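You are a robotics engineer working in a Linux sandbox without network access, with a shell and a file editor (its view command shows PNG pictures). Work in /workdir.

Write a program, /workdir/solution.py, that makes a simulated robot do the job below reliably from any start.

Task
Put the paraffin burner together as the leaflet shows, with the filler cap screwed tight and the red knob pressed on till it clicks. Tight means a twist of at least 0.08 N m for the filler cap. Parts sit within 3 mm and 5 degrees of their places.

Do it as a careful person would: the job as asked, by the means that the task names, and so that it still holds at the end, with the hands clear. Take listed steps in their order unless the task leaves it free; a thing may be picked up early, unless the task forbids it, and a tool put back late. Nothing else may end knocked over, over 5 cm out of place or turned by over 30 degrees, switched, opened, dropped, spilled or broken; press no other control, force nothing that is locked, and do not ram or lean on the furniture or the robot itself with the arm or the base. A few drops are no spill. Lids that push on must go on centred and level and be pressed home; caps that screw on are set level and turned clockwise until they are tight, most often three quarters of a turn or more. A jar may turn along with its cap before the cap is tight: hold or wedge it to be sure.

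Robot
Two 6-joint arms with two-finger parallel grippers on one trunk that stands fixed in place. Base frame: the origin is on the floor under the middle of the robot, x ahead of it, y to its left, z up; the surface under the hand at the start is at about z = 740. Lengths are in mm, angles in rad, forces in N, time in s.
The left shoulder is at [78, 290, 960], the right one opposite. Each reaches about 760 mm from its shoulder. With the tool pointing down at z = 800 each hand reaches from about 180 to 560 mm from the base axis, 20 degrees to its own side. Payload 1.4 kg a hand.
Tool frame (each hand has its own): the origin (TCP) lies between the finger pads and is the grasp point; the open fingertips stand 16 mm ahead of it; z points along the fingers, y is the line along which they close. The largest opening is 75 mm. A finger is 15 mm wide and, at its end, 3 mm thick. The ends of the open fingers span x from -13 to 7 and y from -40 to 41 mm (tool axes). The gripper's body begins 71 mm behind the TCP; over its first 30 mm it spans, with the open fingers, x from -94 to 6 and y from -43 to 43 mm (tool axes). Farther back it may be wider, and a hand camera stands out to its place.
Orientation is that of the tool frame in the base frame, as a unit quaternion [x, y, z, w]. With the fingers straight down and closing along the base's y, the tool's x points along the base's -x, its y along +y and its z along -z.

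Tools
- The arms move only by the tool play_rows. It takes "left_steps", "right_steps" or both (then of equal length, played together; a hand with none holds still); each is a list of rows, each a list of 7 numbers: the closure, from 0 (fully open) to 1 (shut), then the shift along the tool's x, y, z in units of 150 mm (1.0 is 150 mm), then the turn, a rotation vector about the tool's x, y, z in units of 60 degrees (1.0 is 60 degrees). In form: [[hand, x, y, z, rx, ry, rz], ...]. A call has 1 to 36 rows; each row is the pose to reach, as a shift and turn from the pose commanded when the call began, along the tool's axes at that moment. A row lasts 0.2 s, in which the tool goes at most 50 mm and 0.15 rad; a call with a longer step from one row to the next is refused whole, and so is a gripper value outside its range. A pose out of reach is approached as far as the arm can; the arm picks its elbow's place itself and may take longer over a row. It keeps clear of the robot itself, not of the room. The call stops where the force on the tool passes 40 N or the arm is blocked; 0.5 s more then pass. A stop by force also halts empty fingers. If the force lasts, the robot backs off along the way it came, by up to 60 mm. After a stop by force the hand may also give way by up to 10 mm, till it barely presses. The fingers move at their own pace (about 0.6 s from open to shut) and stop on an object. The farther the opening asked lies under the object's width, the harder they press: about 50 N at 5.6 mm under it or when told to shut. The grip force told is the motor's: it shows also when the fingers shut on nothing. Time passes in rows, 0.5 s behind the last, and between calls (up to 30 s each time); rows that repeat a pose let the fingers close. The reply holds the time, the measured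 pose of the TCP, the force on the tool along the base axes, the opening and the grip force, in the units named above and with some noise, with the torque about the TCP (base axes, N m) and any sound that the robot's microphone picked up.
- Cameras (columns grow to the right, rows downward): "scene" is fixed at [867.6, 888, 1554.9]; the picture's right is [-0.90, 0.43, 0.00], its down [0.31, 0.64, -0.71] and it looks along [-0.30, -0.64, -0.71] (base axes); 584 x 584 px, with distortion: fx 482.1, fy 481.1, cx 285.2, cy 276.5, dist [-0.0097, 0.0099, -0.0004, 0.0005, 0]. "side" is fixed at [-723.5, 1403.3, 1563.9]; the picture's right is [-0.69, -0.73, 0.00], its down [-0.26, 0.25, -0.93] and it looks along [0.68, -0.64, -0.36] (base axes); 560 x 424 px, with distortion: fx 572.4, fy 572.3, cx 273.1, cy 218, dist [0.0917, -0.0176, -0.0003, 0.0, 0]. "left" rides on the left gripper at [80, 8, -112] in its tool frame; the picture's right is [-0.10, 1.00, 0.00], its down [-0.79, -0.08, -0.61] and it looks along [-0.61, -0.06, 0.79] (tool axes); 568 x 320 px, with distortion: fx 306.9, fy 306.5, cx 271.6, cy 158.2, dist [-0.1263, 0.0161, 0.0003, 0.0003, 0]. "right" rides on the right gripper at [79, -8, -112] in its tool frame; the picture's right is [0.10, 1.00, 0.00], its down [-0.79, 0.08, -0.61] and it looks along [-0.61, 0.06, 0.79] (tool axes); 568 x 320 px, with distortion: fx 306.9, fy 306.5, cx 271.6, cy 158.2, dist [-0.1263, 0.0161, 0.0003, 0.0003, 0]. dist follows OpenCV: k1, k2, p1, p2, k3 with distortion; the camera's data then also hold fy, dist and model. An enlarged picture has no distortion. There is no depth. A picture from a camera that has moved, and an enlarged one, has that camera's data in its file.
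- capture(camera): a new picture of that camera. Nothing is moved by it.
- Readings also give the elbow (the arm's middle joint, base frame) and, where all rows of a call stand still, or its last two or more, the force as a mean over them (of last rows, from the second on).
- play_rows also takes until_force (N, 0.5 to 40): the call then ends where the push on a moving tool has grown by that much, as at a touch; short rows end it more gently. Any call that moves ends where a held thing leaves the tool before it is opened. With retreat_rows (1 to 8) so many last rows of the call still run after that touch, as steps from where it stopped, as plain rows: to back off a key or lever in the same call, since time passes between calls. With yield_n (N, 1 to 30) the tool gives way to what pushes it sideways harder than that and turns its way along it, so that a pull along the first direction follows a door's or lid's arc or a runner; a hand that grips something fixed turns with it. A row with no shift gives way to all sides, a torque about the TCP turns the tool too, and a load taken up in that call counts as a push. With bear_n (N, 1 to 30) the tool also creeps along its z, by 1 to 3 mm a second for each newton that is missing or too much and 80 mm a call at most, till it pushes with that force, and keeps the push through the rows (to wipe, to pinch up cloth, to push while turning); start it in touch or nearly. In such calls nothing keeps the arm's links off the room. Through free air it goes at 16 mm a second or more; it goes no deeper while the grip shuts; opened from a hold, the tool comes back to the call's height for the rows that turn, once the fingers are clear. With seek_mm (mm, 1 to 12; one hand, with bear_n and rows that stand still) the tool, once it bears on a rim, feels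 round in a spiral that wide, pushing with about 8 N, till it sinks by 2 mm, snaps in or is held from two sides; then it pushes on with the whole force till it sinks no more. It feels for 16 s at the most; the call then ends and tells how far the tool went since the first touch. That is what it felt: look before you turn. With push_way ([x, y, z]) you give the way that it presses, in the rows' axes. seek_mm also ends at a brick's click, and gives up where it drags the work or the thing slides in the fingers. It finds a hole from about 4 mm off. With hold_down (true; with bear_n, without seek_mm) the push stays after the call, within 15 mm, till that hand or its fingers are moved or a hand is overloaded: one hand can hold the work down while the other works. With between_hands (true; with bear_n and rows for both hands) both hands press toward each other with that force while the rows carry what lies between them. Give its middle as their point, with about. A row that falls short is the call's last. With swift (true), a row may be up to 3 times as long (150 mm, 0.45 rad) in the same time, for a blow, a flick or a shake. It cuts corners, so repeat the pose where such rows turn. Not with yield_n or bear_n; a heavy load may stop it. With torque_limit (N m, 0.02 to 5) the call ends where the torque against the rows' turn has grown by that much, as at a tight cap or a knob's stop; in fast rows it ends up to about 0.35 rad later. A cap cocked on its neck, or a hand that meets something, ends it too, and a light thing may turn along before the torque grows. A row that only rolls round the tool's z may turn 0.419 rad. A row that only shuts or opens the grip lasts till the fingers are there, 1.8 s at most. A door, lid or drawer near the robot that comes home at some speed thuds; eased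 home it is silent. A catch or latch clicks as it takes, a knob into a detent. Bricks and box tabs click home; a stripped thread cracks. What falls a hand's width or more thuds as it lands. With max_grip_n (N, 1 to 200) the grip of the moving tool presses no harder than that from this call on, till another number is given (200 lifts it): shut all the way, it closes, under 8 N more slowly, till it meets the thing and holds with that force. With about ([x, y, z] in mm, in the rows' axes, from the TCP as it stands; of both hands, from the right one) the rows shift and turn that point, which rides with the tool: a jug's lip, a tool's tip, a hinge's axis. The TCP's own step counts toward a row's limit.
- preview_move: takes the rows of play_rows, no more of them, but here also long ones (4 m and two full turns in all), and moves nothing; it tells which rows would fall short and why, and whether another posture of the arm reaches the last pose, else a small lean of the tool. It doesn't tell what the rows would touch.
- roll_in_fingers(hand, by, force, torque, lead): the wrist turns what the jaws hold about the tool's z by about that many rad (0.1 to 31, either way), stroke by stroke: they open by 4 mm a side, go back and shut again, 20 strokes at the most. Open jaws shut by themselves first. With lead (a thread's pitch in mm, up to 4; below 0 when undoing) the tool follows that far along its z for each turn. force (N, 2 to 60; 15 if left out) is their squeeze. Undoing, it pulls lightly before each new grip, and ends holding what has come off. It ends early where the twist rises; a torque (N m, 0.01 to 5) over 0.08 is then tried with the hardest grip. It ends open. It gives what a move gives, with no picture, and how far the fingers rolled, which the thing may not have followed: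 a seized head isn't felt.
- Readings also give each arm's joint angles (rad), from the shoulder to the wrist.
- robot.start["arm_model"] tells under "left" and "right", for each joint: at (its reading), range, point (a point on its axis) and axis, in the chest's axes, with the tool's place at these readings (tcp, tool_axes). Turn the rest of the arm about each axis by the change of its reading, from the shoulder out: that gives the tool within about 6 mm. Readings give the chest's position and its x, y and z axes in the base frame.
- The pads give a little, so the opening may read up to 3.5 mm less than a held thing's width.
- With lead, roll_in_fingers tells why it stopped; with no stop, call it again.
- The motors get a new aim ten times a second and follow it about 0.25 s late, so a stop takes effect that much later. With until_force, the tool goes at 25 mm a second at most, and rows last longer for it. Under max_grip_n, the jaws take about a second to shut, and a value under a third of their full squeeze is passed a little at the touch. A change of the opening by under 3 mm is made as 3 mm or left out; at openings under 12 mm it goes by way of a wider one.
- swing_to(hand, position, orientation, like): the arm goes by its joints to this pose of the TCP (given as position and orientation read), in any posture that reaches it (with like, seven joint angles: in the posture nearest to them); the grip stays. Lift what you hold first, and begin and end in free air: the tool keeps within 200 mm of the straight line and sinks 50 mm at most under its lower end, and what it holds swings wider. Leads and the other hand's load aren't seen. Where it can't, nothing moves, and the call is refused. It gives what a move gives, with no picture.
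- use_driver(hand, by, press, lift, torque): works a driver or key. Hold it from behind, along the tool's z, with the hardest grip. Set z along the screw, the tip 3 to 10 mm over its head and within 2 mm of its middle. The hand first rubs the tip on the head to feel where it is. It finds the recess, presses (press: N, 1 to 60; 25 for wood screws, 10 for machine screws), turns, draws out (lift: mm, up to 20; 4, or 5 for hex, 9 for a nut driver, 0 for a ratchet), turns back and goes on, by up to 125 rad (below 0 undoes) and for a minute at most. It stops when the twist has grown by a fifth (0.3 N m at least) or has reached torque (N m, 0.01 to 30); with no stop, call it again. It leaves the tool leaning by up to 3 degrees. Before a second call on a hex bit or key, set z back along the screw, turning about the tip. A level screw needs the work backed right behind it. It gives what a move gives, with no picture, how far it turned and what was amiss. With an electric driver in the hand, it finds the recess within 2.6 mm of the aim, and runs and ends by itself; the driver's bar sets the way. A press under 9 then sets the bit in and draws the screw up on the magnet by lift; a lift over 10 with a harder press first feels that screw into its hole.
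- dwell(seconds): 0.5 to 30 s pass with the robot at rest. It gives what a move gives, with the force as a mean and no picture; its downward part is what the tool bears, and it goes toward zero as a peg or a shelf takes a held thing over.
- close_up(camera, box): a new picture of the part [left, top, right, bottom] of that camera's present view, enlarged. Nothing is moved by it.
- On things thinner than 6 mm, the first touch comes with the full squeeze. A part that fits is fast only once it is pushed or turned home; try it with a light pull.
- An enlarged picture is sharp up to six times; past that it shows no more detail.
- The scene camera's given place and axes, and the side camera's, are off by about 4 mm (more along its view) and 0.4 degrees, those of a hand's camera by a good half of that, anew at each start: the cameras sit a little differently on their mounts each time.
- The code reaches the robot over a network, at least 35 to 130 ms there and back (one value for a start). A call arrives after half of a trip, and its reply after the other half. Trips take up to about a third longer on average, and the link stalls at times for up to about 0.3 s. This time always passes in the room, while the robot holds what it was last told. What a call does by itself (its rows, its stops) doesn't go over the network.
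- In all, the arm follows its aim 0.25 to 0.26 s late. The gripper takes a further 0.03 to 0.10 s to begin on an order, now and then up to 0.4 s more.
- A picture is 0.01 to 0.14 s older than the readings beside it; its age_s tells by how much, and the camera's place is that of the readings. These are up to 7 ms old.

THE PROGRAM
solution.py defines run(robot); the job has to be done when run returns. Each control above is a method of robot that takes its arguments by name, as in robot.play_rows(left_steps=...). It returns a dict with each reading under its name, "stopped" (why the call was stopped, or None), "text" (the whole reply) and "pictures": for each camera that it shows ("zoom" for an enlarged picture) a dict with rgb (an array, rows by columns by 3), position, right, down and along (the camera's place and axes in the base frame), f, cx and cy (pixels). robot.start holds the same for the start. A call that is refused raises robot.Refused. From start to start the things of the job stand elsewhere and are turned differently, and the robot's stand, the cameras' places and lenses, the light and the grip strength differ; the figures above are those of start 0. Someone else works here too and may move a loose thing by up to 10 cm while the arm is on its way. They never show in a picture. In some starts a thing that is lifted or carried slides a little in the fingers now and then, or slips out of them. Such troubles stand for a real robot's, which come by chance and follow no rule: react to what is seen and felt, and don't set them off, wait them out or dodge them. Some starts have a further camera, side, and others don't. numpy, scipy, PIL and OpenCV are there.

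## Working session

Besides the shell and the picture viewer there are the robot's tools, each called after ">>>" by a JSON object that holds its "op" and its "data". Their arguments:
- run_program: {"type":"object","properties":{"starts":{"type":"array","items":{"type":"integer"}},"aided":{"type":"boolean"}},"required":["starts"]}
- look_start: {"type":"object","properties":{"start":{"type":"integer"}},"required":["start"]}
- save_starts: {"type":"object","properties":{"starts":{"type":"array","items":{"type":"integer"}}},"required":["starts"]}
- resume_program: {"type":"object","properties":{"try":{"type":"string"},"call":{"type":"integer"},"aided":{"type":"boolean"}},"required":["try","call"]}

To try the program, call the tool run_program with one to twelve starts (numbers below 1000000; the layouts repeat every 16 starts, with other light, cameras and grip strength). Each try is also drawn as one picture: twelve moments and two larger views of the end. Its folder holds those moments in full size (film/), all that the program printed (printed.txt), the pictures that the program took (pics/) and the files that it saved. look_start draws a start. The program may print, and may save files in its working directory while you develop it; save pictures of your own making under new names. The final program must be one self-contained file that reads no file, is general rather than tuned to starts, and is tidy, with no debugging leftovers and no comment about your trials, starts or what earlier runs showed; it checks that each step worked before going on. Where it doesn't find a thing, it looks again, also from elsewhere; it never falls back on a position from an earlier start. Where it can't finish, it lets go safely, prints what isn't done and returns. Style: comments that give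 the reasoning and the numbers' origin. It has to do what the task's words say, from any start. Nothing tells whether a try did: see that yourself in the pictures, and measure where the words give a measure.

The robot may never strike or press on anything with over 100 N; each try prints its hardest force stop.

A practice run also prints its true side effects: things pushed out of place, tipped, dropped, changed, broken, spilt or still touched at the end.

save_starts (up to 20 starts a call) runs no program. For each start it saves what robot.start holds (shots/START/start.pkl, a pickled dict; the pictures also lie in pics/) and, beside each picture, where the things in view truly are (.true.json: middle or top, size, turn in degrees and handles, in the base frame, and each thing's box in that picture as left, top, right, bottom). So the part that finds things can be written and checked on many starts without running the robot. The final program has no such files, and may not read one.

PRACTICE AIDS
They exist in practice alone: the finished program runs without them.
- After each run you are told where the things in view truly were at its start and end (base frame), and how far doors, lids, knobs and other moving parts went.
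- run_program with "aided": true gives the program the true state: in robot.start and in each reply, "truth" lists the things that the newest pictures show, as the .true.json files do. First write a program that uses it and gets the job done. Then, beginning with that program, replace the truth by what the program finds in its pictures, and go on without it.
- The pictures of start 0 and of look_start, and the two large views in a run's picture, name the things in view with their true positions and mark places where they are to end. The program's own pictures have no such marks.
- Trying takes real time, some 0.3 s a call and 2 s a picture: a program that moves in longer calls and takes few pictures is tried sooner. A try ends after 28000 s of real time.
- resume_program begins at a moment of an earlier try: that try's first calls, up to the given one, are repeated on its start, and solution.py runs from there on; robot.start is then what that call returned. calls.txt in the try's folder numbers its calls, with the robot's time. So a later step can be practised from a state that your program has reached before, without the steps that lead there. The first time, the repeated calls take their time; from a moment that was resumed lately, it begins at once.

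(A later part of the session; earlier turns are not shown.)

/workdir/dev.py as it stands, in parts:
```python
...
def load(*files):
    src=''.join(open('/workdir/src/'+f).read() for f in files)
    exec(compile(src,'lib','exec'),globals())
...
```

```bash
cd /workdir && cat exp/e17.py; sed -n 140,150p runs/032_start38/log.txt | cut -c1-220; grep -v REPLY runs/032_start38/log.txt | sed -n 41,110p | cut -c1-200
```

```text
# practice only: the whole job; two legs fall out of the fingers once on their way, and the ordinary loop has to cope
def run(robot):
    job = Job(robot); seed = int(robot.start['left_position'][0] * 10 + robot.start['left_position'][1] * 100); rng = np.random.default_rng(abs(seed))
    def tr(part): return [(t['centre'], t['tilt']) for t in robot.capture(camera='scene').get('truth', []) if t['name'] == NAMES[part.name] and t['centre'][2] not in (819, 864, 865)][:3]
    take, drop = job.take, [job.legs[k] for k in rng.permutation(3)[:2]]
    def taking(arm, part, hold):
        take(arm, part, hold)
        if part in drop:
            drop.remove(part)
            for _ in range(30):
                u = rng.uniform(.2, .7); p = (1 - u) * arm.T[:3, 3] + u * job.tank.T[:3, 3] + rng.normal(0, 40, 3); p[2] = rng.uniform(900, 960)
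                G = pose(p, tool_axes(arm.bearing(p) + rng.normal(0, .5), pitch_of(arm.T) + rng.choice([-.25, .25])))
                if job.room.space(np.array([[*p[:2], 760]]), part)[0] > 25 and arm.margin(G) > .03 and job.room.gaps(arm, [arm.joints(G)], arm.body(), alone=True).min() > 15 and job.travel(arm, G): break
            arm.fingers(part.opening); robot.dwell(seconds=2); arm.fingers(0)
            say('DROPPED', tr(part))
    job.take = taking
    job.assemble()
    job.withdraw()
    say('RESULT', [p.done for p in job.parts])
[  130|  90    9]   REPLY left ['left hand out of reach, approached as far as the arm can: row 1 (row 1: joint 4 at its end (1 is at the shoulder); short by 7.0 mm and 0.035 rad)']
[  130|  90    9]   REPLY left ['left hand out of reach, approached as far as the arm can: row 1 (row 1: joint 4 at its end (1 is at the shoulder); short by 8.0 mm and 0.035 rad)']
[  131|  91    9]   REPLY left ['left hand out of reach, approached as far as the arm can: row 1 (row 1: joint 4 at its end (1 is at the shoulder); short by 18.0 mm and 0.052 rad)']
[  137| 106   12] #2 spot tank 0.6 753
[  137| 107   12] tank [572.52 263.04 740.21] -1.08 [0, 0] 9.46
[  144| 113   13] #3 cal 0.63 781
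[  144| 113   13] tank [572.58 266.24 740.29] -1.07 [0, 0, 0] 10.79
[  149| 118   14] #4 cal 0.61 752
[  149| 119   14] tank [570.59 268.26 740.37] -1.06 [0, 0, 0, 0] 13.44
[  154| 125   15] #5 cal 0.63 781
[  154| 126   15] tank [570.73 269.45 740.43] -1.06 [0, 0, 0, 0, 0] 14.11
[  721| 647  100] guess pot stand 0.27 [530. 610.] -0.0 0.4
[  750| 663  101] guess pot stand 0.06 [ 94. 930.] -0.0 3.05
[  770| 696  121] guess leg holder 0.29 [275. 975.] -0.0 0.77
[  798| 710  122] guess leg holder 0.26 [ 615. -125.] -0.0 0.19
[  805| 715  124] #15 see leg holder 0.72 789 0.15 [ 5.79  3.11 -4.29] 30
[  805| 720  128] guess wick 0.22 [419. 393.] -0.0 0.92
[  834| 736  130] guess wick 0.16 [ 74. 888.] -0.0 0.63
[  859| 751  133] guess wick 0.15 [125. 894.] -0.0 0.22
[  884| 766  136] guess wick 0.14 [122. 729.] -0.0 0.86
[ 1028| 854  152] guess pot stand 0.26 [530. 610.] -0.0 0.56
[ 1058| 870  153] guess pot stand 0.06 [ 94. 930.] -0.0 3.05
[ 1078| 883  156] guess pot stand 0.0 [1122.  190.] -0.0 3.2
[ 1078| 890  162] guess wick 0.21 [419. 393.] -0.0 0.92
[ 1107| 907  164] guess wick 0.16 [ 74. 888.] -0.0 0.63
[ 1133| 924  167] guess wick 0.15 [125. 894.] -0.0 0.22
[ 1158| 940  170] guess wick 0.14 [122. 729.] -0.0 0.86
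[ 1182| 956  174] plan knob 6.26 left 28.0 direct takes 4.55 mounts 1.71 direct 6.26
[ 1253| 997  177] TROUBLE knob the knob isn't where it was
[ 1430|1100  185] guess pot stand 0.0 [1070. -218.] -0.0 1.8
[ 1439|1113  189] #16 see pot stand 0.05 1152 3.42 [-26.04  16.61  -2.09] 30
[ 1439|1115  190] guess wick 0.11 [467. 234.] -0.0 1.27
[ 1473|1134  191] #17 see wick 0.06 45 5.0 [-26.46  -5.74  -0.76] 30
[ 1473|1134  191] guess wick 0.1 [506.  48.] -0.0 0.24
[ 1501|1153  193] #18 see wick 0.1 211 0.79 [10.31 -2.29 -0.97] 30
[ 1501|1153  193] guess wick 0.08 [ 452. -111.] -0.0 0.67
[ 1507|1157  193] #19 see wick 0.14 211 0.6 [ 0.27  4.7  -0.14] 30
[ 1507|1157  193] guess wick 0.08 [680. -75.] -0.0 0.93
[ 1513|1160  194] #20 see wick 0.13 213 0.89 [26.4  17.18  1.4 ] 30
[ 1513|1180  208] guess knob 0.06 [161. 438.] 90.0 3.63
[ 1562|1210  213] #21 lies knob 0.26 90.11 3.52 [0.08 0.15 0.23 0.16 0.26 0.16 0.08] [57, 74, 63, 88, 54, 74, 63]
[ 1562|1210  213] guess knob 0.06 [689. 318.] 90.0 5.0
[ 1586|1225  214] guess knob 0.04 [164. 528.] 90.0 3.8
[ 1612|1242  218] #22 lies knob 0.4 89.99 5.0 [0.   0.15 0.4  0.28 0.   0.15 0.07] [0, 112, 34, 117, 0, 112, 32]
[ 1612|1244  219] #23 ends knob [0.41] [0. 0.]
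[ 1612|1244  220] #24 ends knob [0.] [0. 0.]
[ 1612|1244  220] guess knob 0.04 [161. 372.] 90.0 3.77
[ 1626|1255  224] #25 lies knob 0.4 89.96 5.0 [0.05 0.04 0.4  0.04 0.   0.05 0.06] [106, 112, 33, 101, 0, 112, 105]
[ 1635|1263  227] #26 ends knob [0.4  0.13 0.13] [0. 0.]
[ 1635|1263  227] #27 ends knob [0.   0.15 0.15] [0. 0.]
[ 1750|1335  237] guess pot stand 0.2 [522. 602.] -0.0 0.87
[ 1776|1349  238] guess pot stand 0.07 [518. 570.] -0.0 1.41
[ 1800|1362  239] guess pot stand 0.03 [558. 566.] -0.0 1.15
[ 1823|1378  243] guess wick 0.14 [470. 210.] -0.0 0.95
[ 1858|1399  244] #28 see wick 0.03 213 1.14 [-18.12 -21.4   -0.36] 30
[ 1858|1399  244] guess wick 0.1 [ 518. -195.] -0.0 0.74
[ 1865|1403  245] #29 see wick 0.06 161 0.66 [-3.44  2.24  0.13] 30
[ 1865|1403  245] guess wick 0.1 [458. 432.] -0.0 0.98
[ 1893|1420  246] #30 see wick 0.08 213 0.88 [31.39  3.03  0.39] 30
[ 1893|1420  246] guess wick 0.1 [515. 546.] -0.0 0.26
[ 1916|1480  283] guess knob 0.13 [536. 414.] 90.0 2.63
[ 1975|1511  286] #31 lies knob 0.66 -0.0 0.5 [0.66 0.28 0.22 0.25 0.28 0.25 0.45] [105, 114, 114, 108, 92, 102, 105]
[ 1984|1517  288] #32 ends knob [0.66 0.69 0.69] [0.68 0.  ]
[ 1984|1517  288] #33 ends knob [0.45 0.22 0.22] [0.68 0.  ]
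[ 2105|1592  302] guess pot stand 0.19 [526. 614.] -0.0 1.04
[ 2133|1607  303] guess pot stand 0.06 [522. 570.] -0.0 0.93
[ 2156|1624  308] guess wick 0.11 [470. 216.] -0.0 0.38
[ 2192|1644  310] #34 see wick 0.04 167 1.07 [-19.87 -17.2   -0.4 ] 30
[ 2192|1644  310] guess wick 0.09 [545. 783.] -0.0 0.88
[ 2216|1658  311] guess wick 0.09 [491. 531.] -0.0 0.34
[ 2242|1673  313] #35 see wick 0.14 213 0.27 [21.74 29.93  0.84] 30
[ 2242|1673  313] guess wick 0.09 [602. 783.] -0.0 0.81
[ 2266|1690  316] plan knob 6.25 left 28.0 direct takes 4.54 mounts 1.71 direct 6.25
[ 2344|1741  319] TROUBLE knob the knob isn't where it was
[ 2521|1859  327] guess pot stand 0.04 [1070. -222.] -0.0 1.2
[ 2531|1873  332] #36 see pot stand 0.05 1151 3.87 [-28.65 -11.83  -1.43] 30
[ 2531|1876  333] guess wick 0.15 [464. 222.] -0.0 0.79
[ 2563|1897  334] #37 see wick 0.16 213 1.09 [-10.67 -30.64   0.26] 30
[ 2563|1897  334] guess wick 0.1 [ 452. -114.] -0.0 0.51
[ 2570|1902  335] #38 see wick 0.15 211 0.9 [-1.31  6.25  2.45] 30
[ 2570|1902  335] guess wick 0.09 [533.  84.] -0.0 1.01
```

```bash
cd /workdir && ls shots | tr '\n' ' '; sed -n 204,330p src/g_eyes.py
```

```text
0 1 10 11 12 13 14 15 2 3 4 5 6 7 8 9 
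    def how_it_lies(self, arm, part, point):
        """The pose of a part that may have tumbled, near a point that the hand faces; None if it isn't there.

        Its outline is much the same end for end, so that is settled by two more looks from the sides.
        """
        ground = pose([*point[:2], self.calibration.table])
        views = [self.look(arm, [point], part.size + 25, [part])]
        fits = [self.match(views[0], part, ground @ V @ part.rest(lean), 25, np.pi / 5) for lean in part.leans
                for V in spins(2 * np.pi / 5, np.pi * (0 < lean < 3))]
        fits = [fit for fit in fits if self.room.vacant(part, level(fit.T))
                and (part.shape is not LEG or part.unlike(views, fit.T) < 1.5)]
        best = max(fits, key=lambda fit: fit.support, default=Fit(ground))
        note("lies " + part.name, views, [(part.shape, best.T)], best.support, np.degrees(lean_of(best.T)), part.unlike(views, best.T), np.array([f.support for f in fits]), [f.count for f in fits])
        if best.support < self.SUPPORT:
            return None
        views += [self.look(arm, part.outline(best.T), 12, [part]) for swing in (1.0, -1.0)
                  if self.face(arm, apply(best.T, part.middle), swing, 0.4, 220 + part.size)]
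        poses = [level(best.T), level(best.T) @ about(part.middle, rot([0, np.pi, 0]))]
        if part.shape is LEG and lean_of(best.T):
            note("taper leg", views, [(part.shape, best.T)], [taper(view, best.T) for view in views], np.array([gleam(view, best.T) for view in views]))
            return poses[sum(taper(view, best.T) for view in views) < 0]
        poses = [T for T in poses if np.abs(part.leans - abs(lean_of(T))).min() < 0.3]
        fits = [[self.match(view, part, T, 5, 0.06) for view in views] for T in poses]
        # A mere straight edge can fit well, but only in one direction. A leg has little more, with its small ends.
        least = 0.04 if part.shape is LEG else 0.15
        scores = [np.mean([fit.support for fit in each]) * (np.mean([fit.weakest for fit in each]) > least) for each in fits]
        for each in fits: note("ends " + part.name, views, [(part.shape, each[1 % len(each)].T)], np.array([f.support for f in each]), np.array(scores))
        return poses[np.argmax(scores)] if max(scores, default=0) > self.SUPPORT else None

    def found(self, thing, T):
        """Note that a thing rests on the table at T."""
        thing.T = raised(T, self.calibration.table + thing.rest(lean_of(T))[2, 3] - T[2, 3])
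        thing.missing, thing.fallen = False, bool(lean_of(T))
        self.room.claim(thing.outline(T))
        for leg in self.legs:
            if thing is self.holder and leg.slot is not None:
                leg.T = thing.T @ pose(leg.slot)

    def brush_up(self):
        """Bring the album up to date with the calibration and with what is known to stand in front of what."""
        for view in self.album:
            view.T, view.cache = view.arm.camera(view.readings), {}
            view.hiders.update({thing: thing.T for thing in self.room.things if thing.T is not None})
            if self.leaflet.T is not None:
                view.mask(apply(self.leaflet.T, PAGE), 3.0)

    def find_leaflet(self):
        """It faces the robot from behind the tank; it is only sought so as not to be knocked over."""
        centre = self.tank.T[:3, 3]
        variants = [pose(R=yawed(heading_of(centre) - np.pi / 2)) @ V for V in spins(0.08, 0.9)]
        found = [guess for guess in best_apart(sweep(self.album, LEAFLET, centre, 500, 8.0, variants), 100, 20)
                 if self.room.vacant(self.leaflet, guess[1])]
        cov = spread([15, 15, 1], 0.1, 4)
        fits = [(score, refine(self.album, LEAFLET, T, T, cov, (12, 8, 5, 3, 2), 6.0)) for score, T in found[:4]]
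        score, fit = max(fits, key=lambda pair: pair[0] + pair[1].support, default=(0, Fit(None)))
        say("leaflet", [(round(s, 2), round(f.support, 2), f.T[:2, 3].round()) for s, f in fits])
        if score + fit.support > 0.5:
            self.leaflet.T, self.leaflet.missing = level(fit.T), False
            note("leaflet", sorted(self.album, key=lambda v: -len(v.edges(LEAFLET, fit.T, 6.0)[0]))[:2], [(LEAFLET, fit.T)])

    def find_in_holder(self, leg):
        """Whether a missing leg stands in a slot that was thought empty: one that slips as it is drawn out drops back."""
        for slot in SLOTS if self.holder.T is not None else ():
            T = self.holder.T @ pose(slot)
            arm = min(self.arms, key=lambda arm: np.linalg.norm(T[:3, 3] - arm.chain.base))
            if (not any(each.slot is slot for each in self.legs) and self.face(arm, apply(T, leg.grip), 0, 0.4, 290)
                    and self.measure(arm, leg, T, 8) is not None):
                leg.T, leg.slot, leg.missing, leg.fallen = T, slot, False, False
                return True
        return False

    def find(self, thing, centre, reach):
        """Seek a thing in the album, by its edges and its colour; make sure of it from close by."""
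        if thing in self.legs and self.find_in_holder(thing):
            return
        ways = [V @ thing.rest(lean) for lean in thing.leans for V in spins(min(6 / thing.size, 0.5), np.pi * (0 < lean < 3))]
        shape, grain, variants = {STAND: (STAND_RINGS, 4.0, ways), HOLDER: (HOLDER, 5.0, spins(0.2, 1.5))}.get(
            thing.shape, (thing.shape, 3.0, ways))
        for view in self.album if thing in self.legs else ():
            view.blank()
        found = sweep(self.album, shape, np.r_[centre[:2], self.calibration.table], reach, grain, variants)
        found = [(score - 0.06 * thing.unlike(self.album, T), T) for score, T in best_apart(found, 8 * grain, 100, thing.middle)
                 if self.room.vacant(thing, T)]
        for score, T in best_apart(found, *((60, 7) if thing in self.legs else (30, 4)), thing.middle):
            point = apply(T, thing.middle)
            arms = sorted(self.arms, key=lambda arm: np.linalg.norm(point - arm.chain.base) + 1000 * bool(arm.load))
            say("guess", thing.name, score, point[:2], np.degrees(lean_of(T)), thing.unlike(self.album, T))
            for arm in arms:
                if self.face(arm, point, 0, 0.3, 300 + thing.size):
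                    T = (self.how_it_lies(arm, thing, point) if len(thing.leans) > 1 else
                         self.measure(arm, thing, T, 30, 0.3 if thing is self.holder else np.pi / 3))
                    if T is not None and self.room.vacant(thing, T):
                        return self.found(thing, T)
                    break

    def search(self):
        """Find all that is missing: round where it last was, then all over the table."""
        order = sorted([self.holder] + self.parts, key=lambda thing: -thing.size)     # small ones may pass for bits of large ones
        self.room.floor = self.calibration.table + 150
        for thing in order:
            if thing.missing and thing.last is not None:
                for arm in self.arms:
                    for swing in (-0.6, 0, 0.6) if np.linalg.norm(thing.last - arm.chain.base) < 850 else ():
                        if self.face(arm, thing.last, swing, 0.2, 420, self.room.things):
                            self.album.append(self.look(arm))
                    self.park(arm)
                self.brush_up()
                self.find(thing, thing.last, 260)      # what falls can bounce that far
            thing.last = None
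        for lap in self.LAPS:
            if any(thing.missing for thing in order):
                for arm in self.arms:
                    self.album += [self.look(arm) for place in lap[arm.name] if self.face_table(arm, *place)]
                    self.park(arm)
                if self.leaflet.missing:
                    self.brush_up()
                    self.find_leaflet()
                for thing in order:
                    if thing.missing:
                        self.brush_up()
                        self.find(thing, AHEAD, 750)
        self.room.floor, self.album = self.calibration.table, []
```

>>> {"op": "save_starts", "data": {"starts": [38]}}

```text
shots/38: start.pkl, pics/000_scene.true.json, pics/000_right.true.json, pics/000_left.true.json, pics/000_side.true.json
```

View /workdir/runs/032_start38/film.png

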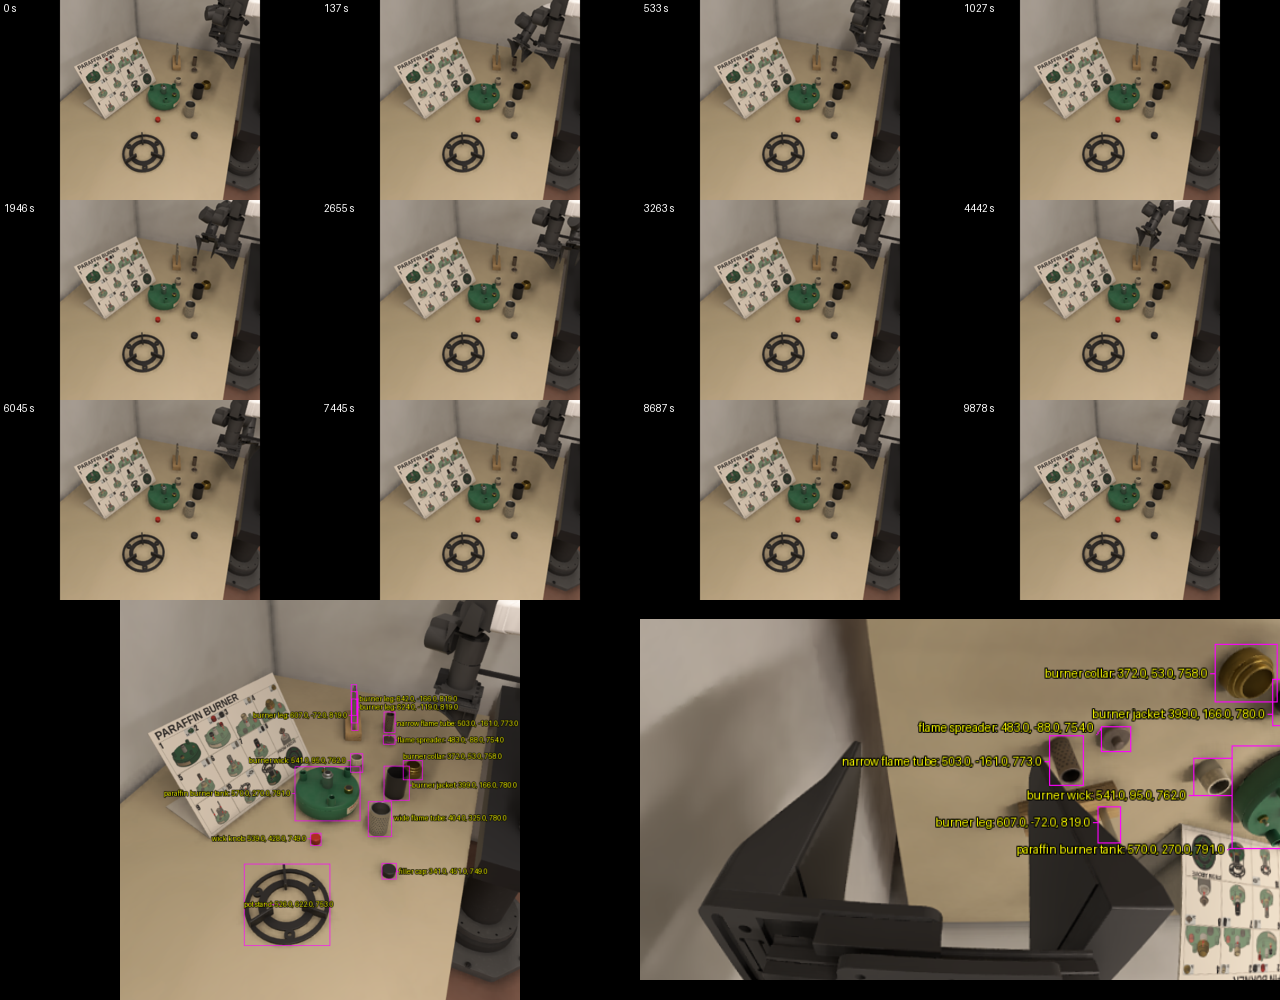

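```bash
cd /workdir && python3 -c "
import pickle,numpy as np
for s in [38]+list(range(16)):
    d=pickle.load(open('shots/%d/start.pkl'%s,'rb'))
    for a in ('left','right'):
        print(s,a,d[a+'_position'],d[a+'_orientation'],d[a+'_joint angles'])
d=pickle.load(open('shots/38/start.pkl','rb'))
print(d['text'])
import pprint; pprint.pprint(d['arm_model']['left'],width=200,compact=True)
"
```

```text
38 left [260.7, 206.2, 1033.5] [0.002, 1.0, 0.008, -0.011] [0.37, 0.003, 0.0, 1.613, 1.553, 1.578, 0.368]
38 right [322.2, -96.4, 979.8] [0.0, 1.0, 0.004, 0.009] [0.588, 0.353, 0.0, 1.405, 1.363, 1.573, 0.586]
0 left [300.5, 145.6, 980.5] [0.001, 1.0, -0.004, 0.0] [0.494, 0.192, 0.0, 1.613, 1.333, 1.566, 0.494]
0 right [307.5, -119.8, 980.7] [-0.002, 1.0, -0.004, -0.01] [0.552, 0.291, 0.0, 1.491, 1.381, 1.567, 0.548]
1 left [262.4, 71.9, 1004.2] [0.002, 1.0, -0.003, -0.001] [0.744, 0.246, 0.0, 1.454, 1.44, 1.564, 0.74]
1 right [231.6, -501.0, 1009.7] [0.002, 1.0, -0.008, 0.0] [-0.744, 0.082, 0.0, 1.621, 1.428, 1.581, -0.74]
2 left [276.0, 190.5, 1026.9] [0.001, 1.0, 0.002, 0.004] [0.403, 0.047, 0.0, 1.588, 1.501, 1.576, 0.401]
2 right [288.7, -423.7, 977.5] [0.002, 1.0, -0.009, 0.0] [-0.417, 0.098, 0.0, 1.733, 1.304, 1.587, -0.414]
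3 left [312.0, 327.9, 1000.7] [0.001, 1.0, 0.004, 0.006] [-0.089, 0.086, 0.0, 1.651, 1.391, 1.578, -0.091]
3 right [271.2, 23.6, 979.9] [-0.002, 1.0, 0.004, -0.003] [0.901, 0.569, 0.0, 1.093, 1.478, 1.562, 0.897]
4 left [285.3, 174.5, 1023.4] [0.002, 1.0, 0.002, 0.002] [0.438, 0.106, 0.0, 1.541, 1.492, 1.576, 0.435]
4 right [285.3, -428.4, 1001.6] [0.002, 1.0, -0.011, -0.003] [-0.431, 0.099, 0.0, 1.637, 1.401, 1.593, -0.429]
5 left [295.8, 154.9, 980.7] [0.0, 1.0, -0.005, 0.0] [0.473, 0.159, 0.0, 1.651, 1.326, 1.562, 0.473]
5 right [312.9, -119.8, 980.6] [0.0, 1.0, 0.008, 0.006] [0.543, 0.272, 0.0, 1.511, 1.34, 1.564, 0.541]
6 left [309.7, 241.6, 1022.6] [0.0, 1.0, 0.007, -0.011] [0.201, 0.138, 0.0, 1.513, 1.515, 1.58, 0.201]
6 right [271.4, -43.6, 979.7] [-0.001, 1.0, 0.006, 0.006] [0.787, 0.33, 0.0, 1.436, 1.356, 1.571, 0.785]
7 left [294.4, 158.3, 1013.9] [-0.001, 1.0, -0.001, -0.002] [0.469, 0.162, 0.0, 1.515, 1.466, 1.569, 0.471]
7 right [262.4, -464.8, 978.7] [0.0, 1.0, -0.009, -0.003] [-0.579, 0.087, 0.0, 1.74, 1.309, 1.588, -0.579]
8 left [254.4, 103.6, 1014.9] [0.001, 1.0, 0.0, 0.005] [0.693, 0.141, 0.0, 1.532, 1.461, 1.578, 0.691]
8 right [249.4, -480.3, 1016.0] [0.002, 1.0, -0.009, 0.001] [-0.651, 0.084, 0.0, 1.595, 1.45, 1.585, -0.648]
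9 left [283.7, 272.9, 1006.6] [0.0, 1.0, 0.011, -0.013] [0.113, 0.017, 0.0, 1.707, 1.445, 1.59, 0.113]
9 right [296.0, -403.7, 975.5] [0.001, 1.0, -0.01, -0.005] [-0.342, 0.105, 0.0, 1.735, 1.307, 1.592, -0.34]
10 left [311.9, 242.0, 1019.4] [0.0, 1.0, -0.004, 0.002] [0.188, 0.117, 0.0, 1.545, 1.475, 1.564, 0.188]
10 right [291.3, -411.2, 976.7] [0.001, 1.0, -0.007, -0.005] [-0.375, 0.099, 0.0, 1.737, 1.311, 1.587, -0.374]
11 left [250.2, 475.3, 1030.3] [-0.002, 1.0, 0.009, 0.004] [-0.637, 0.08, 0.0, 1.539, 1.504, 1.581, -0.635]
11 right [271.8, -449.1, 1024.4] [0.002, 1.0, -0.011, -0.001] [-0.517, 0.096, 0.0, 1.55, 1.487, 1.59, -0.513]
12 left [315.5, 108.8, 979.7] [-0.001, 1.0, -0.003, -0.002] [0.565, 0.321, 0.0, 1.454, 1.368, 1.566, 0.567]
12 right [263.1, -461.0, 978.1] [0.001, 1.0, -0.009, -0.004] [-0.567, 0.084, 0.0, 1.747, 1.309, 1.59, -0.565]
13 left [307.3, 129.1, 980.5] [0.002, 1.0, -0.005, 0.0] [0.527, 0.244, 0.0, 1.548, 1.344, 1.562, 0.524]
13 right [250.7, -477.0, 1017.2] [0.001, 1.0, -0.003, 0.003] [-0.644, 0.084, 0.0, 1.588, 1.461, 1.574, -0.642]
14 left [285.4, 172.2, 1023.8] [0.0, 1.0, -0.003, -0.002] [0.44, 0.112, 0.0, 1.532, 1.497, 1.566, 0.44]
14 right [287.0, -427.2, 977.1] [0.001, 1.0, -0.01, -0.001] [-0.428, 0.098, 0.0, 1.735, 1.302, 1.59, -0.426]
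15 left [298.4, 148.1, 980.5] [0.001, 1.0, -0.002, -0.001] [0.49, 0.183, 0.0, 1.623, 1.335, 1.567, 0.489]
15 right [298.4, -149.2, 979.9] [0.0, 1.0, 0.003, -0.001] [0.489, 0.183, 0.0, 1.627, 1.332, 1.566, 0.489]
time: 0.0
left_position: [260.7, 206.2, 1033.5]
left_orientation: [0.002, 1.0, 0.008, -0.011]
left_contact_force: [0.3, 0.0, -0.1]
left_moment: [0.0, -0.04, 0.01]
left_width: 75.0
left_grasp_force: 0.0
left_joint angles: [0.37, 0.003, 0.0, 1.613, 1.553, 1.578, 0.368]
left_elbow: [80.2, 291.9, 1223.9]
right_position: [322.2, -96.4, 979.8]
right_orientation: [0.0, 1.0, 0.004, 0.009]
right_contact_force: [-0.4, 0.4, 0.2]
right_moment: [-0.01, 0.02, 0.01]
right_width: 75.0
right_grasp_force: 0.1
right_joint angles: [0.588, 0.353, 0.0, 1.405, 1.363, 1.573, 0.586]
right_elbow: [153.1, -237.9, 1208.0]
chest position: [0.0, 0.1, 959.9]
chest axes: [[1.0, -0.0004, 0.0], [0.0004, 1.0, 0.0], [0.0, 0.0, 1.0]]
{'at': [0.37053, 0.00384, 0.0, 1.61199, 1.55264, 1.5776, 0.36826],
 'axis': [[0.0, 0.0, -1.0], [0.3622, 0.9321, 0.0], [0.0, 0.0, 0.0], [0.3622, 0.9321, 0.0], [0.3622, 0.9321, 0.0], [0.9318, -0.362, -0.0268], [0.0225, -0.0161, 0.9996]],
 'point': [[60.0, 300.0, -40.9], [78.6, 292.7, 0.0], [78.6, 292.7, 0.0], [79.6, 292.4, 264.0], [310.2, 202.7, 312.9], [345.2, 189.2, 237.9], [307.6, 204.1, 203.7]],
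 'range': [[-2.58309, 3.01942], [-1.53589, 2.05949], [0.0, 0.0], [0.03491, 3.05433], [-1.53589, 1.53589], [0.03491, 3.10669], [-2.05949, 2.05949]],
 'slides': [False, False, False, False, False, False, False],
 'tcp': [260.7, 206.3, 73.7],
 'tool_axes': [[-0.9997, 0.0023, 0.0225], [0.0026, 0.9999, 0.0161], [-0.0225, 0.0161, -0.9996]]}
```

```bash
cd /workdir && cat src/h_hands.py; grep -n "sync\|in_step" src/*.py
```

```text
# ---------------------------------------------------------------- taking and setting down

class Hands(Lookout):
    """Choosing grips, picking parts up and setting them down."""
    DETOUR = 7.0      # the cost of handling a part twice
    SQUEEZE = 40.0    # N; with less, a push of 10 N beside the pads turns a part in them
    # N; the task gives up to about 25 for a push fit, and the joints' friction takes some.
    PUSHES = (0, 0, 0.5, 1, 2, 4, 7, 12, 18, 24, 30, 36)

    def placing(self, arm, part, hold, T, lift, opening, skip, any_turn=False):
        """The least risky way to have a part, held so, rest at T and be raised by lift: its cost and the part's pose."""
        if any_turn or part.round and abs(T[2, 2]) > 0.9:
            middle = apply(T, part.middle)
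            turns = [about(middle, yawed(arm.bearing(middle) + swing - facing(T @ inv(hold)))) @ T for swing in SWINGS]
        else:
            turns = [T @ pose(R=yawed(np.radians(a))) for a in ((0, 180) if part.round else FINS)]
        best, body = (np.inf, None), hand_balls(opening)
        for P in turns:
            G = P @ inv(hold)
            # Swung aside or leaning far, the hand sees less of the work and the wrist gives more.
            cost = 0.8 * wrap(facing(G) - arm.bearing(G[:3, 3])) ** 2 + (pitch_of(G) - 0.15) ** 2
            if cost < best[0] and -1.2 < pitch_of(G) < 1.45:       # beyond these, the hand's body or camera is in the table
                cost += self.room.risk(arm, [G, raised(G, lift)] + [backed(G, d) for d in (12, 25, 40, 55)], body, skip)
                best = min(best, (cost, P), key=lambda choice: choice[0])
        return best

    def seat(self, part):
        return self.tank.T @ pose(part.seat)

    def over(self, part):
        """How far above its seat a part passes 20 mm over what is round the seat."""
        solids = self.tank.shape.solids
        near = np.linalg.norm(solids[:, :2] - part.seat[:2], axis=1) - solids[:, 6] < part.corners[-1, 0] + 5
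        return (solids[near, 2] + solids[near, 5]).max() + 20 - part.seat[2]

    def lift(self, part, T):
        """How far a part at T has to rise to be free of the table, the holder or the burner; the arm trails by up to 15 mm."""
        x, y, z = apply(inv(self.seat(part)), T[:3, 3])
        return max(self.over(part) - z, 25) if np.hypot(x, y) < 15 else 25 if part.slot is None else 60

    def taking(self, arm, part, hold, T):
        part.T, now = T, part.T
        cost, P = self.placing(arm, part, hold, level(T), self.lift(part, T), part.opening, [])
        part.T = now
        return cost + (part.wariness("take", arm, hold) if T is now else 0), P

    def mounting(self, arm, part, hold):
        """A leaning hand counts against it once more: pressing down drives such a hand outward."""
        if part.fallen:       # it is stood up first, and then taken with a firmer grip
            return np.inf, None
        cost, P = self.placing(arm, part, hold, self.seat(part), self.over(part), part.ajar, [part])
        return cost + 3 * pitch_of(inv(hold)) ** 2 + part.wariness("mount", arm, hold), P

    def ways(self, part):
        """All pairs of an arm and a hold, and what it costs to mount a part with each."""
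        ways = [(arm, hold) for arm in self.arms for hold in part.holds()]
        return ways, np.array([self.mounting(arm, part, hold)[0] for arm, hold in ways])

    def spots(self, part):
        """Free places on the table, among the things that stand on it and in easy reach of both arms."""
        points = lattice([500, 500, 0], 30) + [*AHEAD, self.calibration.table]
        radius = part.size if part.fallen else part.corners[-1, 0]
        room = self.room.space(points + 20 * UP, part) - radius
        reach = np.array([np.linalg.norm(points[:, :2] - arm.chain.base[:2], axis=1) for arm in self.arms])
        scores = 1000 - np.abs(reach - 400).max(0) + 2 * np.minimum(room, 100)
        scores *= (room > 30) & (self.room.inland(points) > 10 + min(radius, 35))
        return [pose(points[k]) for k in peaks(scores, points, 60, 12)]

    def relays(self, part):
        """Poses to leave a part in, each after the cost of taking it anew there and mounting it; cheapest first.

        Close over the table a hand can turn a part by about 90 degrees. So one that has fallen may first have to be laid
        where it can be taken at about 50 degrees to its axis. A squat one can be let go of askew, and rocks the rest.
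        """
        spots, fallen, part.fallen = self.spots(part), part.fallen, False
        ways, mounts = self.ways(part)
        good = [(*way, mount) for way, mount in zip(ways, mounts) if mount <= mounts.min() + 3]
        relays = [(self.DETOUR + min(self.taking(arm, part, hold, S)[0] + mount for arm, hold, mount in good), S) for S in spots]
        part.fallen, squat = fallen, fallen and part.height < 50
        if squat:
            relays += [(cost + 16 * askew ** 2, S @ part.rest(askew)) for cost, S in relays for askew in (0.25, -0.25, 0.5, -0.5)]
        for S in (raised(S, 6) @ V for S in spots for V in spins(np.pi / 6, 3.0) if fallen):
            # Laying it down is the last resort. 6 mm up, the fingertips clear the table even round a leg.
            poses = [S @ part.rest(np.pi / 2 + askew) for askew in (0, 0.17)[:1 + squat]]
            again = min(self.taking(arm, part, part.slanted(pitch), poses[0])[0] for arm in self.arms for pitch in (-0.87, 0.98))
            relays += [(8 * self.DETOUR + again + 2 * k, P) for k, P in enumerate(poses)]
        return sorted(relays, key=lambda relay: relay[0])

    def plan(self, parts):
        """The handiest of some like parts, and the arm and hold to take it with: to its seat or to a better spot."""
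        ways, mounts = self.ways(parts[0])
        takes = np.array([[self.taking(arm, part, hold, part.T)[0] for arm, hold in ways] for part in parts])
        n, k = np.unravel_index(np.argmin(takes + mounts), takes.shape)
        cost, part, way = takes[n, k] + mounts[k], parts[n], ways[k]
        direct = cost # DBG
        if cost > min(takes.min() + mounts.min() + self.DETOUR, 30):
            nearest = parts[np.argmin(takes.min(1))]
            firsts = list(zip(takes[parts.index(nearest)], ways))
            firsts += [(self.taking(arm, nearest, hold, nearest.T)[0] + self.DETOUR, (arm, hold))
                       for arm in self.arms for hold in nearest.makeshifts()]
            firsts = sorted(firsts, key=lambda each: each[0])[:None if nearest.fallen else 6]
            for onward, S in self.relays(nearest):
                for first, (arm, hold) in firsts:
                    total = first + onward + (self.standing(arm, nearest, hold, S)[0] if first + onward < cost else 0)
                    if total < cost:
                        cost, part, way = total, nearest, (arm, hold)
        say("plan", part.name, cost, way[0].name, np.degrees(pitch_of(inv(way[1]))), 'direct' if cost == direct else 'relay', "takes", takes.min(), "mounts", mounts.min(), 'direct', direct)
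        if cost == np.inf:
            pushed = part.slot is None and self.nudge(part)
            self.forget(part)       # even if not pushed, a new look may put it a few mm elsewhere
            raise (Trouble if pushed else DeadEnd)("no hand could take the %s where it was" % part.name)
        return part, *way

    def shoves(self, part):
        """Shifts along the table that give a part more room or bring it into easier reach, each after its gain."""
        outline, middle = part.outline(part.T), apply(part.T, part.middle)

        def room(shift):
            return self.room.space(outline + shift, part).min()

        def merit(shift):
            # The hand needs no more than 90 mm of room, and reaches best at about 380 mm from its base.
            stretch = min(abs(np.hypot(*(middle + shift - arm.chain.base)[:2]) - 380) for arm in self.arms)
            return min(room(shift), 90) - 0.5 * stretch
        shifts = [np.r_[around(length, angle), 0] for length in (50, 100, 150) for angle in range(0, 360, 20)]
        gains = [(merit(shift) - merit(0), shift) for shift in shifts if self.room.inland(middle + shift) > 30]
        return [(gain, shift) for gain, shift in gains
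                if gain > 0 and min(map(room, np.linspace(0.1 * shift, shift, 10))) > min(room(0) - 1, 4)]

    def nudge(self, part):
        """Push a part that no hand can take toward open ground, with the shut fingertips; False if that can't be done."""
        middle, body, choices = apply(part.T, part.middle), hand_balls(0), []
        swings, pitches = (0, 0.6, -0.6), (0, 0.35, 0.7, 1.0)
        for (gain, shift), arm, swing, pitch in itertools.product(self.shoves(part), self.arms, swings, pitches):
            R = tool_axes(arm.bearing(middle) + swing, pitch)
            G = pose([*middle[:2], self.calibration.table + 6], R) @ pose([-5, 0, -16])      # the tips' lowest corner 6 mm up
            while (part.shape.distance(apply(inv(part.T) @ G, body[:, :3])) - body[:, 3]).min() < 8:
                G = pose(-4 * unit(shift)) @ G
            way = [pose(share * (shift + 10 * unit(shift))) @ G for share in np.linspace(0, 1, 5)]
            cost = self.room.risk(arm, [G, backed(G, 25), backed(G, 55)], body) + 3 * pitch - gain / 5
            if cost < np.inf:
                choices.append((cost + self.room.risk(arm, way + [backed(way[-1], 55)], body, [part]), arm, way))
        for cost, arm, way in sorted(choices, key=lambda choice: choice[0])[:3]:
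            if cost < np.inf and self.travel(arm, backed(way[0], 55), 0):
                say("nudge", arm.name, cost, np.degrees(pitch_of(way[0])), (way[-1] - way[0])[:2, 3])
                arm.approach(backed(way[0], 20))
                arm.go(*way, lag=arm.trim, stride=4)
                self.back_off(arm, 55)
                part.T = way[-1] @ inv(way[0]) @ part.T
                return True
        return False

    def standing(self, arm, part, hold, S):
        return self.placing(arm, part, hold, S, 25, part.opening, [part], any_turn=not lean_of(S))

    def back_off(self, arm, distance):
        """Draw a hand straight back, as far as its reach allows."""
        for T in (backed(arm.T, d) for d in np.arange(distance, 0, -10)):
            if arm.margin(T) > 0.01:
                return arm.go(T)

    def forget(self, thing):
        """Have a thing sought anew; a leg in the holder may have been moved alone or with it."""
        if thing is self.holder or thing in self.legs and thing.slot is not None:
            self.holder.lose(self.holder.T[:3, 3])
        if thing is not self.holder:
            thing.lose(thing.T[:3, 3])
            thing.slot = None
        for leg in self.legs:
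            if self.holder.missing and leg.slot is not None:
                leg.T = None

    def moved_away(self, thing):
        self.forget(thing)
        return Trouble("the %s isn't where it was" % thing.name)

    def review(self, arm, part):
        """Make sure that what stood near a part still stands there, as far as it shows."""
        wide = self.look(arm)
        for thing in [self.holder] + self.parts:
            if thing.T is not None and thing is not part and not (thing in self.legs and thing.slot is not None):
                others, wide.hiders = wide.hiders, {each: T for each, T in wide.hiders.items() if each is not thing}
                shown = len(wide.edges(thing.shape, thing.T, 4.0)[0]) / (len(wide.edges(thing.shape, thing.T, 4.0, True)[0]) + 1)
                clear = wide.unhidden(thing.outline(thing.T)).mean()
                wide.hiders = others
                if np.linalg.norm(thing.T[:3, 3] - part.T[:3, 3]) < 150 + thing.size and shown * clear > 0.75:
                    T = self.measure(arm, thing, thing.T, 20)
                    if T is None:
                        raise self.moved_away(thing)
                    self.found(thing, T)

    def close_in(self, arm, part, hold):
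        """Bring the open fingers round a part by sight, from 55 mm off, and shut them."""
        part.snag("take", arm, hold)      # it is struck off again if all goes well
        for near in (False, True, True, True):
            seen = self.measure(arm, part, part.T, 5 if near else 10, hidden=part.T)
            if seen is not None:
                part.T = seen
            elif not near:
                raise self.moved_away(part)
            G = pose(apply(part.T, part.grip), level(part.T)[:3, :3]) @ pose(-part.grip) @ inv(hold)
            say("grasp miss", twist_between(G, arm.T) * [1, 1, 1, 57, 57, 57])
            if not near:
                arm.approach(raised(G, 8))
            elif (np.abs(twist_between(G, arm.T)[:3]) < [2.5, 1.5, 2.5]).all():
                break
            arm.settle(G, 1.0)
        if part.fallen and part.shape is LEG:       # so thin that the fingertips have to skim the table
            arm.go(raised(G, -5), lag=arm.trim, stride=3)
        arm.fingers(0, max_grip_n=self.SQUEEZE)
        say("width", arm.width, arm.reply[arm.name + "_grasp_force"], twist_between(G, arm.T) * [1, 1, 1, 57, 57, 57])
        if not part.fills(arm.width):
            arm.fingers(part.opening)
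            self.back_off(arm, 55)
            raise self.moved_away(part)
        part.snags.pop()

    def take(self, arm, part, hold):
        """Pick a part up."""
        seen = None
        self.park(self.room.other(arm))
        for swing in (0, 0.7, -0.7):
            if seen is None and self.face(arm, apply(part.T, part.grip), swing, 0.2, 220 + part.size, [part]):
                seen = self.measure(arm, part, part.T, 20, 0.3 if part.fallen else 0.06)
        if seen is None:
            raise self.moved_away(part)
        part.T = seen
        self.review(arm, part)
        cost, P = self.taking(arm, part, hold, part.T)
        if cost == np.inf or not self.travel(arm, backed(P @ inv(hold), 55), part.opening):
            raise part.snag("take", arm, hold, "there is no way to the " + part.name)
        part.T = P
        self.close_in(arm, part, hold)
        # The pads centre the part and stand it square to themselves.
        hold, lift = inv(arm.T) @ part.T, self.lift(part, part.T)
        point = apply(hold, part.grip) * [1, 0, 1]
        R = rot(np.cross(hold[:3, 1], [0, np.sign(hold[1, 1]), 0])) @ hold[:3, :3]
        arm.load, arm.hold, part.T, part.slot = part, pose(point - R @ part.grip, R), None, None
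        arm.go(raised(arm.T, lift), lag=arm.lag, stride=6.0)
        self.check_load(arm)

    def check_load(self, arm):
        """Give a part up for lost when the fingers have shut on nothing."""
        part = arm.load
        if part and not part.fills(arm.width):
            arm.load = None
            part.lose(arm.T[:3, 3])
            raise Trouble("the %s slipped out of the fingers" % part.name)

    def lower(self, arm, S, error, most):
        """Lower a held part along the upright through S till it is there or stuck; tells how far above S it stays.

        error takes the readings to the truth; most gives the hardest push (N) at each height. The arm gives 4 to 12 mm
        for each newton, and not just downward. So each short step aims at the upright itself, and a push is laid on top
        of it, only where the part sticks, as what the joints give under a force straight down.
        """
        def height():
            self.check_load(arm)
            rel = inv(S) @ error @ arm.T @ arm.hold # DBG
            say('    at', rel[:3, 3], 'tilt', np.degrees(rel[:2, 2]), 'push', self.PUSHES[stuck], 'F', arm.force, 'dq', arm.lag * 1000, 'w', arm.width)
            return (error @ arm.T @ arm.hold - S)[2, 3]

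        stuck = 0
        z = lowest = height()
        while z > 0.5 and stuck < len(self.PUSHES) and self.PUSHES[stuck] <= most(z):
            # Led round in a spiral, the joints and the rim stop sticking, and the part finds its way in from 4 mm off.
            # On a rim the step has to be short for that, or it would drive the foot outward.
            step = 0.5 if stuck > 1 and most(z) < 10 else min(10.0 if most(z) > 10 else 4.5, z + 2) + 3 * (stuck == 1)
            T = inv(error) @ raised(S, z - step) @ inv(arm.hold)
            radii = np.interp(range(32), [0, 20, 32], [1.5, min(stuck + 2, 8), 0]) if stuck > 1 else []
            arm.go(*[pose([*around(r, 45 * k), 0]) @ T for k, r in enumerate(radii)], T,
                   lag=arm.trim + arm.yielding(self.PUSHES[stuck]), stride=8 if stuck else 3)
            z = height()
            stuck = stuck + 1 if lowest - z < 1 else max(stuck - (lowest - z > 0.7 * step), 0)
            lowest = min(lowest, z)
        return z

    def let_go(self, arm):
        """Ease off, open and draw back; tells where the part was left."""
        part, P = arm.load, arm.T @ arm.hold
        arm.go(arm.T)
        arm.fingers(part.ajar)
        arm.load = None
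        self.back_off(arm, 55)
        return P

    def set_down(self, arm, spots, dearest=np.inf):
        """Stand what a hand holds on the best of some spots, given with the costs that follow; False if none will do."""
        part, other = arm.load, self.room.other(arm)
        choices = [(onward + cost, P) for onward, S in spots if onward < dearest
                   for cost, P in [self.standing(arm, part, arm.hold, S)] if onward + cost < dearest]
        for cost, S in sorted(choices, key=lambda choice: choice[0]):
            say("set down at", S[:2, 3], cost, dearest, np.degrees([np.arctan2(-S[2, 0], S[2, 2]), pitch_of(S @ inv(arm.hold)), wrap(facing(S @ inv(arm.hold)) - arm.bearing(S[:3, 3]))]).round())
            if self.travel(arm, raised(S, 30) @ inv(arm.hold)):
                self.check_load(arm)
                self.face(other, apply(arm.T @ arm.hold, part.middle), 0, 0.6, 300)
                self.sight_load(arm, part)
                arm.approach(raised(S, 16) @ inv(arm.hold))
                arm.settle(raised(S, 8) @ inv(arm.hold), 1.0)
                # The table's height is known to about 3 mm.
                self.lower(arm, raised(S, -4), np.eye(4), lambda z: 2 * (z > 7))
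                self.found(part, level(self.let_go(arm)))
                return True
        return False

    def find_load(self, views, part, tool, hold, reach):
        """A held part's pose in views, given the tool's and the last known hold; it may have slid or turned since."""
        cov = spread([3, 1.5, 3], [0.7, 3], 0.01 if part.round else 1.0, part.grip)
        fit = locate(views, part.shape, tool @ hold, reach, cov)
        if fit.support < 0.4 * part.crisp:
            turns = [about(part.grip, rot(a * hold[1, :3])) for a in np.arange(-0.7, 0.71, 0.035)]
            cov = spread([10, 1.5, 10], [0.7, 20], 0.01 if part.round else 1.0, part.grip)
            turned = locate(views, part.shape, tool @ hold, np.maximum(reach, [16, 0, 16]), cov, turns, 1.3, 6)
            fit = turned if turned.support > max(1.25 * fit.support, 0.32 * part.crisp) else fit
        return fit

    def sight_load(self, arm, part):
        """Measure how a part lies in the fingers: by the hand's own camera, and for its lean by the other's too."""
        P = arm.T @ arm.hold
        views = [self.look(each, part.outline(P), 16, [part]) for each in (arm, self.room.other(arm))]
        own = self.find_load(views[:1], part, arm.T, arm.hold, [8, 2, 8])
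        far = locate(views[1:], part.shape, own.T, 16, spread(10, 2, 0.01 if part.round else 1.0, part.grip), grain=1.4)
        if far.support > 0.3 * part.crisp:
            views[1].T = pose(apply(own.T, part.grip) - apply(far.T, part.grip)) @ views[1].T
            own = refine(views, part.shape, own.T, own.T, spread([3, 1.5, 3], [0.7, 3], 0.01 if part.round else 1.0, part.grip))
        note("load " + part.name, views, [(part.shape, own.T)], own.support, own.count, far.support, twist_between(P, own.T) * [1, 1, 1, 57, 57, 57])
        if own.support > 0.3 * part.crisp:
            arm.hold = inv(arm.T) @ own.T
src/e_arm.py:72:        self.in_step, self.stop = False, None
src/e_arm.py:173:                self.command, self.in_step = self.chain.tool(self.q), False
src/e_arm.py:219:    def sync(self):
src/e_arm.py:221:        for _ in range(0 if self.in_step else 4):
src/e_arm.py:229:                self.command, self.in_step = T, True
src/g_eyes.py:80:            arm.sync()
```

>>> {"op": "save_starts", "data": {"starts": [1000,1001,1002,1003,1004,1005,1006,1007,1008,1009,1010,1011,1012,1013,1014,1015,1016,1017,1018,1019]}}

```text
shots/1000: start.pkl, pics/000_scene.true.json, pics/000_right.true.json, pics/000_left.true.json, pics/000_side.true.json
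shots/1001: start.pkl, pics/000_scene.true.json, pics/000_right.true.json, pics/000_left.true.json, pics/000_side.true.json
shots/1002: start.pkl, pics/000_scene.true.json, pics/000_right.true.json, pics/000_left.true.json, pics/000_side.true.json
shots/1003: start.pkl, pics/000_scene.true.json, pics/000_right.true.json, pics/000_left.true.json, pics/000_side.true.json
shots/1004: start.pkl, pics/000_scene.true.json, pics/000_right.true.json, pics/000_left.true.json, pics/000_side.true.json
shots/1005: start.pkl, pics/000_scene.true.json, pics/000_right.true.json, pics/000_left.true.json, pics/000_side.true.json
shots/1006: start.pkl, pics/000_scene.true.json, pics/000_right.true.json, pics/000_left.true.json, pics/000_side.true.json
shots/1007: start.pkl, pics/000_scene.true.json, pics/000_right.true.json, pics/000_left.true.json, pics/000_side.true.json
shots/1008: start.pkl, pics/000_scene.true.json, pics/000_right.true.json, pics/000_left.true.json, pics/000_side.true.json
shots/1009: start.pkl, pics/000_scene.true.json, pics/000_right.true.json, pics/000_left.true.json, pics/000_side.true.json
shots/1010: start.pkl, pics/000_scene.true.json, pics/000_right.true.json, pics/000_left.true.json, pics/000_side.true.json
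shots/1011: start.pkl, pics/000_scene.true.json, pics/000_right.true.json, pics/000_left.true.json, pics/000_side.true.json
shots/1012: start.pkl, pics/000_scene.true.json, pics/000_right.true.json, pics/000_left.true.json, pics/000_side.true.json
shots/1013: start.pkl, pics/000_scene.true.json, pics/000_right.true.json, pics/000_left.true.json, pics/000_side.true.json
shots/1014: start.pkl, pics/000_scene.true.json, pics/000_right.true.json, pics/000_left.true.json, pics/000_side.true.json
shots/1015: start.pkl, pics/000_scene.true.json, pics/000_right.true.json, pics/000_left.true.json, pics/000_side.true.json
shots/1016: start.pkl, pics/000_scene.true.json, pics/000_right.true.json, pics/000_left.true.json, pics/000_side.true.json
shots/1017: start.pkl, pics/000_scene.true.json, pics/000_right.true.json, pics/000_left.true.json, pics/000_side.true.json
shots/1018: start.pkl, pics/000_scene.true.json, pics/000_right.true.json, pics/000_left.true.json, pics/000_side.true.json
shots/1019: start.pkl, pics/000_scene.true.json, pics/000_right.true.json, pics/000_left.true.json, pics/000_side.true.json
```

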